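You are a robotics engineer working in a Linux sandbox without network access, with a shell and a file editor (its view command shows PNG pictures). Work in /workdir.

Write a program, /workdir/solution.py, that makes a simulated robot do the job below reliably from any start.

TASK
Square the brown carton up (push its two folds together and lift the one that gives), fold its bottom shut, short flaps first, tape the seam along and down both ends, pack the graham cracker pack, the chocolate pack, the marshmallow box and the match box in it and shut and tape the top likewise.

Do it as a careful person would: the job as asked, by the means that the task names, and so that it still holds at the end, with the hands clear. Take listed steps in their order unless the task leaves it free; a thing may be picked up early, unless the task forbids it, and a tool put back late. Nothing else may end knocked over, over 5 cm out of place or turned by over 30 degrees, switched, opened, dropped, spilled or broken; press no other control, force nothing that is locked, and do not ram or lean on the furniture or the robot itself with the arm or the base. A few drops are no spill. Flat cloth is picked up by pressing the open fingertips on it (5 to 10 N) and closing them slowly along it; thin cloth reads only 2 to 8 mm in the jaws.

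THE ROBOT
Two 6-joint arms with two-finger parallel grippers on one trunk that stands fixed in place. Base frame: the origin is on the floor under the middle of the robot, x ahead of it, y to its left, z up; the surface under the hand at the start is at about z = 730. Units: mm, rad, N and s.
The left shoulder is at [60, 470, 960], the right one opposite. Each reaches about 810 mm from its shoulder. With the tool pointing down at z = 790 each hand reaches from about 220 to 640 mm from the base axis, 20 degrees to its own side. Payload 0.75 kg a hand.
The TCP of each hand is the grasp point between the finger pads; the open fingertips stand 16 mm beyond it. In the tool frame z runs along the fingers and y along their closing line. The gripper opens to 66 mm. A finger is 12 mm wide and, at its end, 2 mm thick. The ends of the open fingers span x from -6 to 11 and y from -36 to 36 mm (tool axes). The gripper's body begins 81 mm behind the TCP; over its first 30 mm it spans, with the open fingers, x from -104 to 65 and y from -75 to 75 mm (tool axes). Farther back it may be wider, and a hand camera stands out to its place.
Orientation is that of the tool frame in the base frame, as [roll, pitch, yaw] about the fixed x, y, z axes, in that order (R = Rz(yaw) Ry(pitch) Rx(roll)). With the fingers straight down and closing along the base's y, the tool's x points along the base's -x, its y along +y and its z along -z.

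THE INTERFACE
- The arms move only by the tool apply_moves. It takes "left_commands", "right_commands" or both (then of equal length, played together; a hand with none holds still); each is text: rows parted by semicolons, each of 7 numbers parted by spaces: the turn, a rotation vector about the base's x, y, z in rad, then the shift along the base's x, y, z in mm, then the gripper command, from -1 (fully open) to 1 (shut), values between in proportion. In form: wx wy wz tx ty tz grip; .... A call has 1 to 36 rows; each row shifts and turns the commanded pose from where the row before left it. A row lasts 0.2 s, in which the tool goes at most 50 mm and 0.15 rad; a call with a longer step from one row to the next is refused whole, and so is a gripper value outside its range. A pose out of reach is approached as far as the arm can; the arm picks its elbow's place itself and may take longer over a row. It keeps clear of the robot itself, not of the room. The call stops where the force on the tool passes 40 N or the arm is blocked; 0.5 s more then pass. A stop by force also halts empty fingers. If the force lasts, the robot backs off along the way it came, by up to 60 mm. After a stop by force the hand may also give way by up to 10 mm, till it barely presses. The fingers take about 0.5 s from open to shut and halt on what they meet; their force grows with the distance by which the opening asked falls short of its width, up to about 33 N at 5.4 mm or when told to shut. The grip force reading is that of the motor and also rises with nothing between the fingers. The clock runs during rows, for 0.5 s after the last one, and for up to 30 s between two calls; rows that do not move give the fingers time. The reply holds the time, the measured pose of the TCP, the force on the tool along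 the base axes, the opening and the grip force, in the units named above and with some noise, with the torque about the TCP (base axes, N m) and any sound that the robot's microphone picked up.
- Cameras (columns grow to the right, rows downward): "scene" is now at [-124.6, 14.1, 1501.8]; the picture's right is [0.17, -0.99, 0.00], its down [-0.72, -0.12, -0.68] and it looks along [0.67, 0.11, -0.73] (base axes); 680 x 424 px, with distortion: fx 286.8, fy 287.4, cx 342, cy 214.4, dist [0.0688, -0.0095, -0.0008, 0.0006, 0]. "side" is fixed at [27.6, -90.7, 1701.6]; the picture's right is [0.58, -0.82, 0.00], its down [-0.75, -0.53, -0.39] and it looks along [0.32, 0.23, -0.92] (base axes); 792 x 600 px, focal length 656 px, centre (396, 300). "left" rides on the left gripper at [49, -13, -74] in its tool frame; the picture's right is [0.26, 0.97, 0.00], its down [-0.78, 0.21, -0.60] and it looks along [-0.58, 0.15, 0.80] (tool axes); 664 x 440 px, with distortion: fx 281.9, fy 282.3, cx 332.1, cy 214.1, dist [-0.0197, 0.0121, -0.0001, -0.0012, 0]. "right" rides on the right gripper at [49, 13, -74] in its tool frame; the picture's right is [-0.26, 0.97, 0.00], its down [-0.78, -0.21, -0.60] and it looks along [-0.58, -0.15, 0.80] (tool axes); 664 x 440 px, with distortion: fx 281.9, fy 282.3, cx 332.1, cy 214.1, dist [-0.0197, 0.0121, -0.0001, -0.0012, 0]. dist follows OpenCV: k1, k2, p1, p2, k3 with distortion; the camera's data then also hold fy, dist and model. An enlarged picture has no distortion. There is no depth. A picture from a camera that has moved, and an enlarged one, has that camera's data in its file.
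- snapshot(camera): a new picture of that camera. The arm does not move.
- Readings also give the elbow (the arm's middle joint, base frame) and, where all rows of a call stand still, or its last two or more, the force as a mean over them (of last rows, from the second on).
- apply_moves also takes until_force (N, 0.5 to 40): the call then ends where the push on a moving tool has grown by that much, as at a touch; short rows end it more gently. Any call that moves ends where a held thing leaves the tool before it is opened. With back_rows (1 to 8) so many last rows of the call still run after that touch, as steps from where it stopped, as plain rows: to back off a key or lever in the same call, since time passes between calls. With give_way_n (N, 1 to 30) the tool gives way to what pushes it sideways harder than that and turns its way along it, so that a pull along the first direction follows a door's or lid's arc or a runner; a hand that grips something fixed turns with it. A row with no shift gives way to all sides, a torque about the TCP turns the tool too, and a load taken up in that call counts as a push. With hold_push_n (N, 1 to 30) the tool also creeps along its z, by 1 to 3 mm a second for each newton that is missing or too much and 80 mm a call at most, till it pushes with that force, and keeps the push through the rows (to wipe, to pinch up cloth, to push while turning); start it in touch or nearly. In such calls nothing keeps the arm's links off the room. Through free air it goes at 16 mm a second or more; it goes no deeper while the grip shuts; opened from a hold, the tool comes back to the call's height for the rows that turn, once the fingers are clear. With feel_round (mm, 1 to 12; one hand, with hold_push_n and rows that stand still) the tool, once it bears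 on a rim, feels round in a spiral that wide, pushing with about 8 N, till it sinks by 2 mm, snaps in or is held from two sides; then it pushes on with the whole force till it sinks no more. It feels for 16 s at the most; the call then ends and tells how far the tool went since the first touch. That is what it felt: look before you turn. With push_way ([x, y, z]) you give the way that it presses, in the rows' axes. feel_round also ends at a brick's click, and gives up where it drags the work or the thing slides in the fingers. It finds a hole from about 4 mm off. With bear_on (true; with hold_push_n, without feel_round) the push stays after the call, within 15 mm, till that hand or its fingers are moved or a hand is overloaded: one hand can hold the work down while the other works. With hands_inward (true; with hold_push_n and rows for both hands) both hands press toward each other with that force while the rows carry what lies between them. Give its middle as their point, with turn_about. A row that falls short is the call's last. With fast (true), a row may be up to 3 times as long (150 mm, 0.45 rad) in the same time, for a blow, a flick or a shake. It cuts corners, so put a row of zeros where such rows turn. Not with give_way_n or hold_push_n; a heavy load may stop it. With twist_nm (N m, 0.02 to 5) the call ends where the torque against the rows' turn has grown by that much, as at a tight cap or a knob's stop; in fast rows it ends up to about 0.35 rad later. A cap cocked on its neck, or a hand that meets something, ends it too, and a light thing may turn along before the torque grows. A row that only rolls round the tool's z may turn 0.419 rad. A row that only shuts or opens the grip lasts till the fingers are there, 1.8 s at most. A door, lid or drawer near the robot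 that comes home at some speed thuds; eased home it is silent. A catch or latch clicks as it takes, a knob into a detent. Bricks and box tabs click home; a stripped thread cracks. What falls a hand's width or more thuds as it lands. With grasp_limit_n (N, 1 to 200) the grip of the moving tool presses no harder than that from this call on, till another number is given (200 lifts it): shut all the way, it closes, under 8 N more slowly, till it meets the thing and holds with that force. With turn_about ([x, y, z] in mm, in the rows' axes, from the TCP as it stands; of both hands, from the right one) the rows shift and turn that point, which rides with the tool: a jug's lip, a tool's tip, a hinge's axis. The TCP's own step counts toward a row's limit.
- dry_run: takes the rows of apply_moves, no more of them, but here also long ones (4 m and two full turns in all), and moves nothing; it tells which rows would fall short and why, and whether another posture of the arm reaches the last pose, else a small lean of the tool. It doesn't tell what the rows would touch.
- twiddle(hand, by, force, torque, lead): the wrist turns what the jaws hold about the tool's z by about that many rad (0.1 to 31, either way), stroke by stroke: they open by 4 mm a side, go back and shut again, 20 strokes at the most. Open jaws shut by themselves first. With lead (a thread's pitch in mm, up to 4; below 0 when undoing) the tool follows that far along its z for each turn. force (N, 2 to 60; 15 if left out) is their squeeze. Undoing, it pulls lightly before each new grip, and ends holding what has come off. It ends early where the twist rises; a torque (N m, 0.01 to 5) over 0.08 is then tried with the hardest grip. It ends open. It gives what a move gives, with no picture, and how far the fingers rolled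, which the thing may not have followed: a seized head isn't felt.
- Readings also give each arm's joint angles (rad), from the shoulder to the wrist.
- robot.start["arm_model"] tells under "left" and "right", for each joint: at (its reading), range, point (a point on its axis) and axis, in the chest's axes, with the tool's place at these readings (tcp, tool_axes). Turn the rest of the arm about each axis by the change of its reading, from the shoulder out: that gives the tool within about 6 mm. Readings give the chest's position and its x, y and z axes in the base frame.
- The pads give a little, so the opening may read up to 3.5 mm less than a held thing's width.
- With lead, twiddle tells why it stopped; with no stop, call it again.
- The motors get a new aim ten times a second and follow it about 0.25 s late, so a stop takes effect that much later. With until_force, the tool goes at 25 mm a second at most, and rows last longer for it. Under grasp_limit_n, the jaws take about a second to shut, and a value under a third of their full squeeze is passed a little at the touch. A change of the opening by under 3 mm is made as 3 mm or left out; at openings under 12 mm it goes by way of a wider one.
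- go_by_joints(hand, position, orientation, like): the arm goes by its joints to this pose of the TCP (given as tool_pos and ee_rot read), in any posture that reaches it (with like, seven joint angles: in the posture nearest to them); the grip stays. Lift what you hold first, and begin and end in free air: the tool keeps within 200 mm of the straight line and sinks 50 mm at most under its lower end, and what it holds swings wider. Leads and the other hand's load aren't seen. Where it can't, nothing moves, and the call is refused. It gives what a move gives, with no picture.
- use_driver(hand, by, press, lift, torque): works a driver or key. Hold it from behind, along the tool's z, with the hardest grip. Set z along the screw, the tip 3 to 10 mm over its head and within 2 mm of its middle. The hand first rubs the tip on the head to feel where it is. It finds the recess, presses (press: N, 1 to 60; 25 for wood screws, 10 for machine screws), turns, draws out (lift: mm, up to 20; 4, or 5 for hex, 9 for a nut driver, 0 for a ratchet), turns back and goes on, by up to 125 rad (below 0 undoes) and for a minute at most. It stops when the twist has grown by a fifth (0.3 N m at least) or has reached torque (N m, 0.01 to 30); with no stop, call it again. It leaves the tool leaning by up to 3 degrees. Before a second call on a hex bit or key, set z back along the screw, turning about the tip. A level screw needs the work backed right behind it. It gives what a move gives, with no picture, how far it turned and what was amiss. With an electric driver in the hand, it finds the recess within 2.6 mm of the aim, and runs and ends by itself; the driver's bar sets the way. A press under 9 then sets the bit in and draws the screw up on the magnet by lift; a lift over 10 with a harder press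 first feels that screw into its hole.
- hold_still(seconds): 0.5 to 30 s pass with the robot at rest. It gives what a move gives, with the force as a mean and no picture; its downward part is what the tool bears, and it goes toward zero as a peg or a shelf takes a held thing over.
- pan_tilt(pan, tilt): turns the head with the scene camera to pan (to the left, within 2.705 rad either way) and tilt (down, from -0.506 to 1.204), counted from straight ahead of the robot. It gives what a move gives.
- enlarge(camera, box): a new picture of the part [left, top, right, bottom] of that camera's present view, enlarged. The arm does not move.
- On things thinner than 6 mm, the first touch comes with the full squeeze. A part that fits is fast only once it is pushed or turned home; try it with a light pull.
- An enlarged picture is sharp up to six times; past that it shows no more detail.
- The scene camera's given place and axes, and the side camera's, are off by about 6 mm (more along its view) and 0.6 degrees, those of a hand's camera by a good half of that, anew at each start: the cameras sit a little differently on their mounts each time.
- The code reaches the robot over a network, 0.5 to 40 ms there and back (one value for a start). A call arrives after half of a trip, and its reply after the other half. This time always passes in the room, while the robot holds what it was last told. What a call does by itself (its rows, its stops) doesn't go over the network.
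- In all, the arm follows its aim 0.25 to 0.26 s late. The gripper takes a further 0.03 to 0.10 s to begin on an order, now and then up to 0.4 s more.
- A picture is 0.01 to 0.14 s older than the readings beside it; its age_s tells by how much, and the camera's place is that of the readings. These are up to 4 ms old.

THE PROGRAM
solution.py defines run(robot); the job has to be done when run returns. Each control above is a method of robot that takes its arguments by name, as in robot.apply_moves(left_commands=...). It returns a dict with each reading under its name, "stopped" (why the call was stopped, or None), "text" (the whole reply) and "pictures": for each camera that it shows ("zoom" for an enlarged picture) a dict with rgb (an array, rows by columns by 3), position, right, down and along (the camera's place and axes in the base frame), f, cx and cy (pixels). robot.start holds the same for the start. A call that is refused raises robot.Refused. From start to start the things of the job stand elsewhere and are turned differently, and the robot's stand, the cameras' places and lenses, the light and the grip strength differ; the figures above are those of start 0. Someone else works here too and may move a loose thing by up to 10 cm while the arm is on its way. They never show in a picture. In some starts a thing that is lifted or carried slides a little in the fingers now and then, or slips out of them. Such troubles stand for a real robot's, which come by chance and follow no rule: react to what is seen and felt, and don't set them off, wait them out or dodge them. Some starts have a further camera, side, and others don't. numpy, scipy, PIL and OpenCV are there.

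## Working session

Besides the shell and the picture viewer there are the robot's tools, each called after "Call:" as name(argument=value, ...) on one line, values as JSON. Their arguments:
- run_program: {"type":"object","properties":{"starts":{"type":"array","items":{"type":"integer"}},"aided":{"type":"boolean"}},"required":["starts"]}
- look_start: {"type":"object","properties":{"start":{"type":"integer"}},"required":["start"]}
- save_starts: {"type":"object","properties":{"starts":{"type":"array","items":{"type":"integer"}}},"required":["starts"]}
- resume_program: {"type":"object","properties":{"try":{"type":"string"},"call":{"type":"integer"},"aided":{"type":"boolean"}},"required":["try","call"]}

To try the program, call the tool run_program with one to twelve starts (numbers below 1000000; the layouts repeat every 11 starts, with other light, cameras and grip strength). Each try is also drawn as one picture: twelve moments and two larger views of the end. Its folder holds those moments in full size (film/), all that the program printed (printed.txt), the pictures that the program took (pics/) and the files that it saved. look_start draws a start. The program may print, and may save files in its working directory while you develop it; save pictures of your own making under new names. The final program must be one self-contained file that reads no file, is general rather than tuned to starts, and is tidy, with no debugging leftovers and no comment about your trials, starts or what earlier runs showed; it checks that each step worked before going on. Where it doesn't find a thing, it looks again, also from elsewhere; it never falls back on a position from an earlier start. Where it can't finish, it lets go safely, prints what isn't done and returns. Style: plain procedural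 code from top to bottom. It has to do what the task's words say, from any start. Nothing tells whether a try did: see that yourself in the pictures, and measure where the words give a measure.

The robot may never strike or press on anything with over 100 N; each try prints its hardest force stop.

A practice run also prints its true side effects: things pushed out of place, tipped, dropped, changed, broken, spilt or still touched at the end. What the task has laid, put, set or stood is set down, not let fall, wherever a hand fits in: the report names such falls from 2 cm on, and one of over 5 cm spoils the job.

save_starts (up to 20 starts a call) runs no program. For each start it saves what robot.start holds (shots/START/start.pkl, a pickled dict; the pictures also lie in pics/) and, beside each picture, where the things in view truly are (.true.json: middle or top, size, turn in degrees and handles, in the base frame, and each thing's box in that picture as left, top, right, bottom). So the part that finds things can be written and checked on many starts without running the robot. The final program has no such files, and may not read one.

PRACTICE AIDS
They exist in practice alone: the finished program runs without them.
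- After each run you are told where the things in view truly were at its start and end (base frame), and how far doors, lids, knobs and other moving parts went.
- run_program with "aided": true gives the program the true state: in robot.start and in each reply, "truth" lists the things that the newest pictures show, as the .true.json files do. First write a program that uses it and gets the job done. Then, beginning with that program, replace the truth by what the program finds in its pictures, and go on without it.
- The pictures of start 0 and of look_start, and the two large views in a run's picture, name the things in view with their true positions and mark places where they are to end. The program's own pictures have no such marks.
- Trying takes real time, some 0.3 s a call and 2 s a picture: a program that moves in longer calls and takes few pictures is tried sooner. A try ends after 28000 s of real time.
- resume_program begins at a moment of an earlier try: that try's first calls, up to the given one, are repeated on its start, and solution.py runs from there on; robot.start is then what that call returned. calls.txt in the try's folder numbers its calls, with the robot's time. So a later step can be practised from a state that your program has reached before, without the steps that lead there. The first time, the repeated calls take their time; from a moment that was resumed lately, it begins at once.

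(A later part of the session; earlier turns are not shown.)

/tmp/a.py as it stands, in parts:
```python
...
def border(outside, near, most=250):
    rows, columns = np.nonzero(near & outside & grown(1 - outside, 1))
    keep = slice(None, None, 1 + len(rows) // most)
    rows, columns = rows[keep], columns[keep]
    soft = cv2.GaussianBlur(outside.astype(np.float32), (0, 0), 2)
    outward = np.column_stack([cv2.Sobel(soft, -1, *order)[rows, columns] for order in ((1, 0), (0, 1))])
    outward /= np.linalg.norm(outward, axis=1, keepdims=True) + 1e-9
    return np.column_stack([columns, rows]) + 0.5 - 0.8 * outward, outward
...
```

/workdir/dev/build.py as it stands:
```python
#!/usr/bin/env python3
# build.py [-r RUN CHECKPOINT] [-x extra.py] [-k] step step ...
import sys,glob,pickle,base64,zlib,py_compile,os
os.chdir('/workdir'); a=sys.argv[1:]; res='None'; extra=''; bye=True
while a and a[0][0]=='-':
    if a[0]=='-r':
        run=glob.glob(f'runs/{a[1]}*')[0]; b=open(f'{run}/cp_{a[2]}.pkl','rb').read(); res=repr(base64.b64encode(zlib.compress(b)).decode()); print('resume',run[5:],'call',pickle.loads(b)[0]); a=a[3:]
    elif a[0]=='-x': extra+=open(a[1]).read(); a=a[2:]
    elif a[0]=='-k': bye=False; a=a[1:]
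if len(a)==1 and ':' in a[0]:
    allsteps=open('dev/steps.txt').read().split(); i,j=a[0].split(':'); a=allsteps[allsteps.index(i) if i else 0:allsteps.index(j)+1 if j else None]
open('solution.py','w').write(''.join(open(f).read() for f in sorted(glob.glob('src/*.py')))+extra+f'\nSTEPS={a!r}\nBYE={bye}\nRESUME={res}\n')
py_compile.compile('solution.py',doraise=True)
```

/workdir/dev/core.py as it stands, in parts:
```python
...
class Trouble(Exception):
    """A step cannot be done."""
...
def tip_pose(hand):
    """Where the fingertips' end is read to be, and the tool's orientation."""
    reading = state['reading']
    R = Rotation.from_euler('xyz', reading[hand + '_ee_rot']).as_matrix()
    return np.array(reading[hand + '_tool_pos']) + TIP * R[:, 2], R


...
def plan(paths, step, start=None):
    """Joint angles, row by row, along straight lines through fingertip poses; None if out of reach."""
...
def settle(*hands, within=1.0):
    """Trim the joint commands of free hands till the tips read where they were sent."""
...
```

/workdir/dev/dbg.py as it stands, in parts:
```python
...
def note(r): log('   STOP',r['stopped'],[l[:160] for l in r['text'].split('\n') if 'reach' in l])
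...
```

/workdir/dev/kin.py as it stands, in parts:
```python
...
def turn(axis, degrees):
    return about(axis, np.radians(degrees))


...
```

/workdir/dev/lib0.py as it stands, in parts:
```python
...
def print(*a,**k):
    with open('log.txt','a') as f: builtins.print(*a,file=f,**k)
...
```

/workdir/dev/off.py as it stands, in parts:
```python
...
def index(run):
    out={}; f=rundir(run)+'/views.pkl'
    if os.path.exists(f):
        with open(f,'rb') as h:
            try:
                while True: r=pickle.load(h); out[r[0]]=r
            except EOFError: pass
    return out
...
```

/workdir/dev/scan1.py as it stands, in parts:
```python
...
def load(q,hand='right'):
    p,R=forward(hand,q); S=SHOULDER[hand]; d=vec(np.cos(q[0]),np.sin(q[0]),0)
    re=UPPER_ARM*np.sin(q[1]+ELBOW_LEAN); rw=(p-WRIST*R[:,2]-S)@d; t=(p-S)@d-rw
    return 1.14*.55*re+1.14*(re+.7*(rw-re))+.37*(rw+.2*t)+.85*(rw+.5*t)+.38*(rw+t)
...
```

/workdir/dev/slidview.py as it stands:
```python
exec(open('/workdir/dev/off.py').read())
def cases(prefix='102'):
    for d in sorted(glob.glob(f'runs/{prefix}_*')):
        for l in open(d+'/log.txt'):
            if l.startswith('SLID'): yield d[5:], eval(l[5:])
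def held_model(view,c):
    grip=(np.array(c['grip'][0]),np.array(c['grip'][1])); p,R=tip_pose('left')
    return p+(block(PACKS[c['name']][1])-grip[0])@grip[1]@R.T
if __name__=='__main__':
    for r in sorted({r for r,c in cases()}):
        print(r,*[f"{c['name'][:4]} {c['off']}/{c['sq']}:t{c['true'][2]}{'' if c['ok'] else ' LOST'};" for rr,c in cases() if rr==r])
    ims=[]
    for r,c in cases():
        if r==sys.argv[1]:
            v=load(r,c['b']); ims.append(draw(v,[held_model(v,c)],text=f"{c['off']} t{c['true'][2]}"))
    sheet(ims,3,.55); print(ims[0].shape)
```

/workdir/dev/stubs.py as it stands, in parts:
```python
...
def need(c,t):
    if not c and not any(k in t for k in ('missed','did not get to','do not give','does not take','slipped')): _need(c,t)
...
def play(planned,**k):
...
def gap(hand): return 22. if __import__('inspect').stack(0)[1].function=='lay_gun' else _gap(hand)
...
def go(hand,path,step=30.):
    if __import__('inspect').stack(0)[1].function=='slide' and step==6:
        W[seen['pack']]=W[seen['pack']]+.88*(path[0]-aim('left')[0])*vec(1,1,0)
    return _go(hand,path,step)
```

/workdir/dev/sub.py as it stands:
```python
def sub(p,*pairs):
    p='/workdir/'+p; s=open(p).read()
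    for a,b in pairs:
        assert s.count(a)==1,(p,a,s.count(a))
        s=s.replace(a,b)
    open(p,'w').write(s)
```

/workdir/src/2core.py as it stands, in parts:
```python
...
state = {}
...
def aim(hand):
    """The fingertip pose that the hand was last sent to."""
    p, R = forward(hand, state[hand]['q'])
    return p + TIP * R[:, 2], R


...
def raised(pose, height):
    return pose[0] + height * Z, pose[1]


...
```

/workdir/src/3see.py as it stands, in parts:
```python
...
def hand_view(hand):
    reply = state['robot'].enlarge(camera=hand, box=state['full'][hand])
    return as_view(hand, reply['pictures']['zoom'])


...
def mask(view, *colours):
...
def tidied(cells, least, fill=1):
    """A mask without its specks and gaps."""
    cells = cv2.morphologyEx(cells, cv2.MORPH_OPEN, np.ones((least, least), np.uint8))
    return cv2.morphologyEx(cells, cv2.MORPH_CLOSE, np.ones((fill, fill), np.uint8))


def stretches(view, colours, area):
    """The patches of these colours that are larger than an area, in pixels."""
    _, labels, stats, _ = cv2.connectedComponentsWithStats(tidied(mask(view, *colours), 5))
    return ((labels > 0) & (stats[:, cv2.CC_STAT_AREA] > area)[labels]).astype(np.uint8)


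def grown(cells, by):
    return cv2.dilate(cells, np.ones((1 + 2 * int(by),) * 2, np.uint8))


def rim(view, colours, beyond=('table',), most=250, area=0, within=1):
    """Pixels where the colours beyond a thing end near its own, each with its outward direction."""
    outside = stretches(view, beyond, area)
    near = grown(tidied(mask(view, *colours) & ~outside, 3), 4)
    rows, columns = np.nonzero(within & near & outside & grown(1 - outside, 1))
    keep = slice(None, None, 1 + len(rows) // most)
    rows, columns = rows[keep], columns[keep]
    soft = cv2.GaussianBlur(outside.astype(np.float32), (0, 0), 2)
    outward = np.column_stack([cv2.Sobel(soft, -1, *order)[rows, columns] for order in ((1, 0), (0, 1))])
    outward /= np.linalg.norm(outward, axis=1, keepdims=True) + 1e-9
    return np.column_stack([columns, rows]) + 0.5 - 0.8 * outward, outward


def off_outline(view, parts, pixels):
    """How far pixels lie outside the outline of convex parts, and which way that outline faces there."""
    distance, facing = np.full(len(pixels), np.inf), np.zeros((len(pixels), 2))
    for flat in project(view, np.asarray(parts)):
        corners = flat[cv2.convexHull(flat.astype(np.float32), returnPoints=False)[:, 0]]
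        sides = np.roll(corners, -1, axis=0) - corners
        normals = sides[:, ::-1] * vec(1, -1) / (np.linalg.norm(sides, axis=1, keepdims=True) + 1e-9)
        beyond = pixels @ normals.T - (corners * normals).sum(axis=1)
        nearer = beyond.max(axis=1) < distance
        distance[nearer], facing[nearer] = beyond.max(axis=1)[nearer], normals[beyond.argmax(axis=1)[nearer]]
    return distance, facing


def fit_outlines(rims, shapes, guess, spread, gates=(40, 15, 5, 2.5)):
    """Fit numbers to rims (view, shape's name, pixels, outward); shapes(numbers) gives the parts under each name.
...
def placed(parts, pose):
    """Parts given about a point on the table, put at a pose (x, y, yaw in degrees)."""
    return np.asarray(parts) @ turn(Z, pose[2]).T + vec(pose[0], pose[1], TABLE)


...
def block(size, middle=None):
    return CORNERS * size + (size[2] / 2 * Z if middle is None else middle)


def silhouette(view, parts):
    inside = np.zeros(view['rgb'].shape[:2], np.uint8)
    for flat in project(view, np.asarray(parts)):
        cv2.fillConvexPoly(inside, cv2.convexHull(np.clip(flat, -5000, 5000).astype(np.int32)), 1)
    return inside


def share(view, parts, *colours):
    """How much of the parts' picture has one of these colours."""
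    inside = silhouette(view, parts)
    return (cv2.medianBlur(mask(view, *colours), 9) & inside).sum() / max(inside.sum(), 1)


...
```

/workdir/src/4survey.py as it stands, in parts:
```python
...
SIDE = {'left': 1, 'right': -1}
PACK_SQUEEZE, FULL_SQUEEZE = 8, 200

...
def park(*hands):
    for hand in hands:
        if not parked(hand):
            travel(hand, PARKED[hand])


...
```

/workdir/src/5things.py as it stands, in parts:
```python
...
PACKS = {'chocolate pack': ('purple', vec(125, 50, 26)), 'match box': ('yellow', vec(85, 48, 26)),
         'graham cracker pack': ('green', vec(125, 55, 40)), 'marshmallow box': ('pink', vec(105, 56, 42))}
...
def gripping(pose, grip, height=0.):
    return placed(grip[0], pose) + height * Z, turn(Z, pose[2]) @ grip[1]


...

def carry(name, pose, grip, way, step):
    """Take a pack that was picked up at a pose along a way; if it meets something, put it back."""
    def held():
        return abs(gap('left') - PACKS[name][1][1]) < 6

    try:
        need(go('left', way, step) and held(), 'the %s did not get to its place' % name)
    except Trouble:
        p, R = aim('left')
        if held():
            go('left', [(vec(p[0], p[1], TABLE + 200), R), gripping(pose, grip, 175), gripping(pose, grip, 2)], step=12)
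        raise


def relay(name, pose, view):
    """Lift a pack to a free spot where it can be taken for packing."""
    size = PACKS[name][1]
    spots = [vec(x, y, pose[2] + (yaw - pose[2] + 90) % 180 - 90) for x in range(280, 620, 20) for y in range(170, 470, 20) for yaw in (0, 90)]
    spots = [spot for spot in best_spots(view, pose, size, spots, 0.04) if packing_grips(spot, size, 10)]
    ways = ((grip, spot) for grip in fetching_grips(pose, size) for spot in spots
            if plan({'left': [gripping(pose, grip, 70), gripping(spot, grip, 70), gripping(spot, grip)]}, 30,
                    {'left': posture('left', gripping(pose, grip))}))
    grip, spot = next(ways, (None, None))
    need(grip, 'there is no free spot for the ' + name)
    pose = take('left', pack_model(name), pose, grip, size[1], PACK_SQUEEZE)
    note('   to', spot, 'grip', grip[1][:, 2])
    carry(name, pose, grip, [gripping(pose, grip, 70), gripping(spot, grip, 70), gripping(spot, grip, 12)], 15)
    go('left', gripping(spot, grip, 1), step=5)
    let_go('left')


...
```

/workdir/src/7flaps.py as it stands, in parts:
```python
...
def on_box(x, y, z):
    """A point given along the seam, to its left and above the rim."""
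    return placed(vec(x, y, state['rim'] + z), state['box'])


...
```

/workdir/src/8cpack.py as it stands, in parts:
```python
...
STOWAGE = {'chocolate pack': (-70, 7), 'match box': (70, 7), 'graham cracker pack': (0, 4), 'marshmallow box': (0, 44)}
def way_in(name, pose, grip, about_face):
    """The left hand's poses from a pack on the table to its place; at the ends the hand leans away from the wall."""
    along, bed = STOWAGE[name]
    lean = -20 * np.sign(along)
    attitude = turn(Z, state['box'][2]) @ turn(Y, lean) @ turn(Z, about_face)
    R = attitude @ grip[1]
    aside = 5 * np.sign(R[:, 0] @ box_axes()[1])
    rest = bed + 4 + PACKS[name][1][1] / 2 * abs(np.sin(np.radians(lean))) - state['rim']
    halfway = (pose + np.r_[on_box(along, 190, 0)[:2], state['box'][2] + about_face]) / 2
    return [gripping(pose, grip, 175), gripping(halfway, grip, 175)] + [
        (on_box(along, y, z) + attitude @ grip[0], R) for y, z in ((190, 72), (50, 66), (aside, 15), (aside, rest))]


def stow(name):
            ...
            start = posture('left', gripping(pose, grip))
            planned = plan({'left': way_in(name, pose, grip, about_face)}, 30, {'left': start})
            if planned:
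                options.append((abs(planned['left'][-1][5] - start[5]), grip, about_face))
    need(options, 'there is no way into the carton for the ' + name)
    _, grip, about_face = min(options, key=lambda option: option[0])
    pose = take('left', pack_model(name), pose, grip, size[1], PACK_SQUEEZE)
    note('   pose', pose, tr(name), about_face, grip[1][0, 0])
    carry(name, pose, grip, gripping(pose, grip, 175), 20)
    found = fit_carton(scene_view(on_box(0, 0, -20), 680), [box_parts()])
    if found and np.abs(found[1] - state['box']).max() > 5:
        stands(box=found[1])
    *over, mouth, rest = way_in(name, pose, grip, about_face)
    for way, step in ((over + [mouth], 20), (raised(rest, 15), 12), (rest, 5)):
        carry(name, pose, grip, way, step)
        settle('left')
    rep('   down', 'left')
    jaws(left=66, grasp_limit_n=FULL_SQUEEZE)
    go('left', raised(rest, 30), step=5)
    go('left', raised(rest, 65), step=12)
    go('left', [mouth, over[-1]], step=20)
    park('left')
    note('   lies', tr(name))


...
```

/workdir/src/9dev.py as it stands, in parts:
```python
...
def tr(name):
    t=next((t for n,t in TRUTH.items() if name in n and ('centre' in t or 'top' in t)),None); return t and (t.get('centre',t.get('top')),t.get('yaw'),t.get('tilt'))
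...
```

```bash
cd /workdir && cp -r src /workdir/dev/src_101 && cat > /tmp/e.py <<'EOF'
exec(open('/workdir/dev/sub.py').read())
sub('src/3see.py',('''def rim(view, colours, beyond=('table',), most=250, area=0, within=1):
    """Pixels where the colours beyond a thing end near its own, each with its outward direction."""
    outside = stretches(view, beyond, area)
    near = grown(tidied(mask(view, *colours) & ~outside, 3), 4)
    rows, columns = np.nonzero(within & near & outside & grown(1 - outside, 1))
''','''def border(outside, within, most):
    """Pixels where the outside of a thing ends, each with its outward direction."""
    rows, columns = np.nonzero(within & outside & grown(1 - outside, 1))
'''),('''def off_outline(''','''def rim(view, colours, beyond=('table',), most=250, area=0, within=1):
    """The border of the colours beyond a thing, where it lies near the thing's own."""
    outside = stretches(view, beyond, area)
    return border(outside, within & grown(tidied(mask(view, *colours) & ~outside, 3), 4), most)


def off_outline('''))
sub('src/4survey.py',('PACK_SQUEEZE, FULL_SQUEEZE = 8, 200','PACK_SQUEEZE, FULL_SQUEEZE = 12, 200'))
s=open('/workdir/src/5things.py').read()
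a=s.index('def carry('); b=s.index('def relay(')
s=s[:a]+'''def has_slid(name, grip):
    """Whether the left hand's camera shows a lifted pack well off its place in the fingers."""
    colour, size = PACKS[name]
    view, (p, R) = hand_view('left'), tip_pose('left')

    def held(numbers):
        return [[p + (block(size) - grip[0] + numbers[:3]) @ turn(Y, numbers[3]).T @ grip[1] @ R.T]]

    rims = [(view, 0, *border(1 - tidied(mask(view, colour), 3, 15), grown(silhouette(view, held(np.zeros(4))[0]), 80), 400))]
    fits = [fit_outlines(rims, held, (along, 0, 0, 0), (15, 2, 2, 15), (gate, 15, 5, 3)) for along in (0, -25, 25) for gate in (20, 80)]
    along, _, _, pitch = max(fits, key=lambda fit: fit[2])[0]
    note('   in hand', along, pitch, [fit[2] for fit in fits], tr(name))
    return abs(along) > 10 or abs(pitch) > 12


def carry(name, grip, way):
    """Take a gripped pack through poses; if it slides in the fingers or meets something, put it back."""
    passed = [raised(aim('left'), 1)]
    for pose in way:
        planned = plan({'left': [pose]}, 5 if pose is way[-1] else 15)
        arrived = planned and play(planned)
        need(abs(gap('left') - PACKS[name][1][1]) < 6, 'the %s slipped from the fingers' % name)
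        if not arrived or pose is way[0] and has_slid(name, grip):
            go('left', passed[::-1], step=10)
            raise Trouble('the %s did not get to its place' % name)
        passed.append(pose)
        settle('left', within=1.5)


'''+s[b:]
open('/workdir/src/5things.py','w').write(s)
sub('src/5things.py',('''    carry(name, pose, grip, [gripping(pose, grip, 70), gripping(spot, grip, 70), gripping(spot, grip, 12)], 15)
    go('left', gripping(spot, grip, 1), step=5)
''','''    carry(name, grip, [gripping(pose, grip, 70)] + [gripping(spot, grip, height) for height in (70, 12, 1)])
'''))
sub('src/8cpack.py',('''for y, z in ((190, 72), (50, 66), (aside, 15), (aside, rest))]''','''for y, z in ((190, 100), (70, 100), (aside, 15), (aside, rest + 15), (aside, rest))]'''),
('''    carry(name, pose, grip, gripping(pose, grip, 175), 20)
''',''),
('''    *over, mouth, rest = way_in(name, pose, grip, about_face)
    for way, step in ((over + [mouth], 20), (raised(rest, 15), 12), (rest, 5)):
        carry(name, pose, grip, way, step)
        settle('left')
''','''    way = way_in(name, pose, grip, about_face)
    carry(name, grip, way)
    *_, over, mouth, _, rest = way
'''),
('''    go('left', [mouth, over[-1]], step=20)
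    park('left')
    note('   lies', tr(name))
''','''    go('left', mouth, step=20)
    view = hand_view('left')
    along, bed = STOWAGE[name]
    seen = share(view, placed([block(size) + bed * Z], np.r_[on_box(along, 0, 0)[:2], state['box'][2] + 90]), PACKS[name][0])
    note('   lies', CALLS[0], name, round(100 * seen), tr(name))
    go('left', over, step=20)
    park('left')
'''))
EOF
python3 /tmp/e.py && cat >> dev/stubs.py <<'EOF'
def has_slid(*a): return False
EOF
python3 dev/build.py : && timeout 570 python3 -W ignore dev/mock.py all q 2>&1 | tail -30
```

```text
0 ok 471 moves 1099.9 s
   tight: take/l r584 j0.15 d36; carry/l r594 j0.14 d38; fold_short/r r588 j0.27 d204; set_upright/r r589 j0.24 d15; stow/l r594 j0.15 d85;
1 ok 455 moves 1066.9 s
   tight: take/l r584 j0.11 d96; carry/l r594 j0.13 d85; fold_short/r r588 j0.27 d204; set_upright/r r589 j0.24 d15; stow/l r594 j0.15 d85;
2 ok 492 moves 1124.2 s
   tight: carry/l r594 j0.09 d85; drag/l r580 j0.07 d120; fold_short/r r588 j0.27 d204; set_upright/r r589 j0.24 d15; stow/l r594 j0.10 d85;
3 ok 470 moves 1075.4 s
   tight: take/l r584 j0.11 d58; carry/l r594 j0.09 d58; fold_short/r r588 j0.27 d204; set_upright/r r589 j0.24 d15; stow/l r594 j0.10 d85;
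4 ok 470 moves 1085.8 s
   tight: take/l r583 j0.15 d46; carry/l r594 j0.09 d46; fold_short/r r588 j0.27 d204; set_upright/r r589 j0.24 d15; stow/l r594 j0.10 d85;
5 ok 461 moves 1070.1 s
   tight: slide/l r358 j0.59 d15; carry/l r594 j0.14 d25; fold_short/r r588 j0.27 d204; set_upright/r r589 j0.24 d15; stow/l r594 j0.15 d85;
6 ok 456 moves 1057.6 s
   tight: carry/l r594 j0.14 d29; fold_short/r r588 j0.27 d204; set_upright/r r589 j0.24 d15; stow/l r594 j0.15 d85;
7 ok 456 moves 1065.4 s
   tight: take/l r586 j0.13 d25; carry/l r594 j0.09 d38; fold_short/r r588 j0.27 d204; set_upright/r r589 j0.24 d15; stow/l r594 j0.10 d85;
8 ok 441 moves 1048.5 s
   tight: fold_short/r r588 j0.27 d204; set_upright/r r589 j0.24 d15; carry/l r594 j0.14 d38; stow/l r594 j0.15 d85;
9 ok 457 moves 1057.7 s
   tight: take/l r584 j0.11 d31; carry/l r594 j0.13 d38; fold_short/r r588 j0.27 d204; set_upright/r r589 j0.24 d15; stow/l r594 j0.15 d85;
10 ok 455 moves 1056.9 s
   tight: take/l r572 j0.12 d55; carry/l r594 j0.02 d55; relay/l r588 j0.05 d324; fold_short/r r588 j0.27 d204; set_upright/r r589 j0.24 d15; stow/l r594 j0.15 d85;
```

```bash
cd /workdir && cat > /tmp/a.py <<'EOF'
import sys,time; sys.argv=['x']; __name__='y'
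exec(open('/workdir/dev/slidview.py').read())
out={}
def note(*a): out['n']=a
for off in (0,15,-15,32,-32):
    L=[]
    for r,c in cases():
        if c['off']!=off: continue
        v=load(r,c['b']); hand_view=lambda h:v
        s=has_slid(c['name'],(np.array(c['grip'][0]),np.array(c['grip'][1]))); L.append(f"{c['name'][:3]}{out['n'][1]:.0f}/{out['n'][2]:.0f}{'!' if s else ''}")
    print(off,*L)
EOF
python3 /tmp/a.py
```

```text
0 cho-1/1 mat-3/-4 gra2/-2 mar0/-0 cho2/0 mat-0/-1 gra-1/-0 mar5/-0 cho-0/-0 mat-4/0 gra2/0 mar1/-0 cho2/-1 mat1/1 gra1/-0 mar-0/-1 cho-3/1 mat3/3 gra1/-1 mar1/0 cho3/-0 mat1/0 gra-0/-0 mar-1/0
15 cho-14/-0! mat-17/-1! mar-13/0! mat-21/-1! gra-15/0! cho-21/-6! mat-16/-4! gra-14/-0! mar-14/-1! mat-13/-0! cho-14/1! mat-12/-1! mar-10/-1
-15 gra15/-1! cho16/1! mar32/4! cho15/57! gra15/16! mar17/-0! gra16/0! mar16/-1! cho14/18! mat17/1! gra18/1!
32 cho-31/-0! mar-31/1! cho-34/-2! mat-33/-1! gra-32/-0! cho-30/1! mat-35/-3! gra-32/-1! mar-32/-2! cho-36/-1! mat-31/1! gra-32/-1! mar-34/-1! mat-35/0! gra-28/1! mar-32/-1!
-32 gra34/1! mar58/6! cho31/9! mar36/-1! cho33/1!
```

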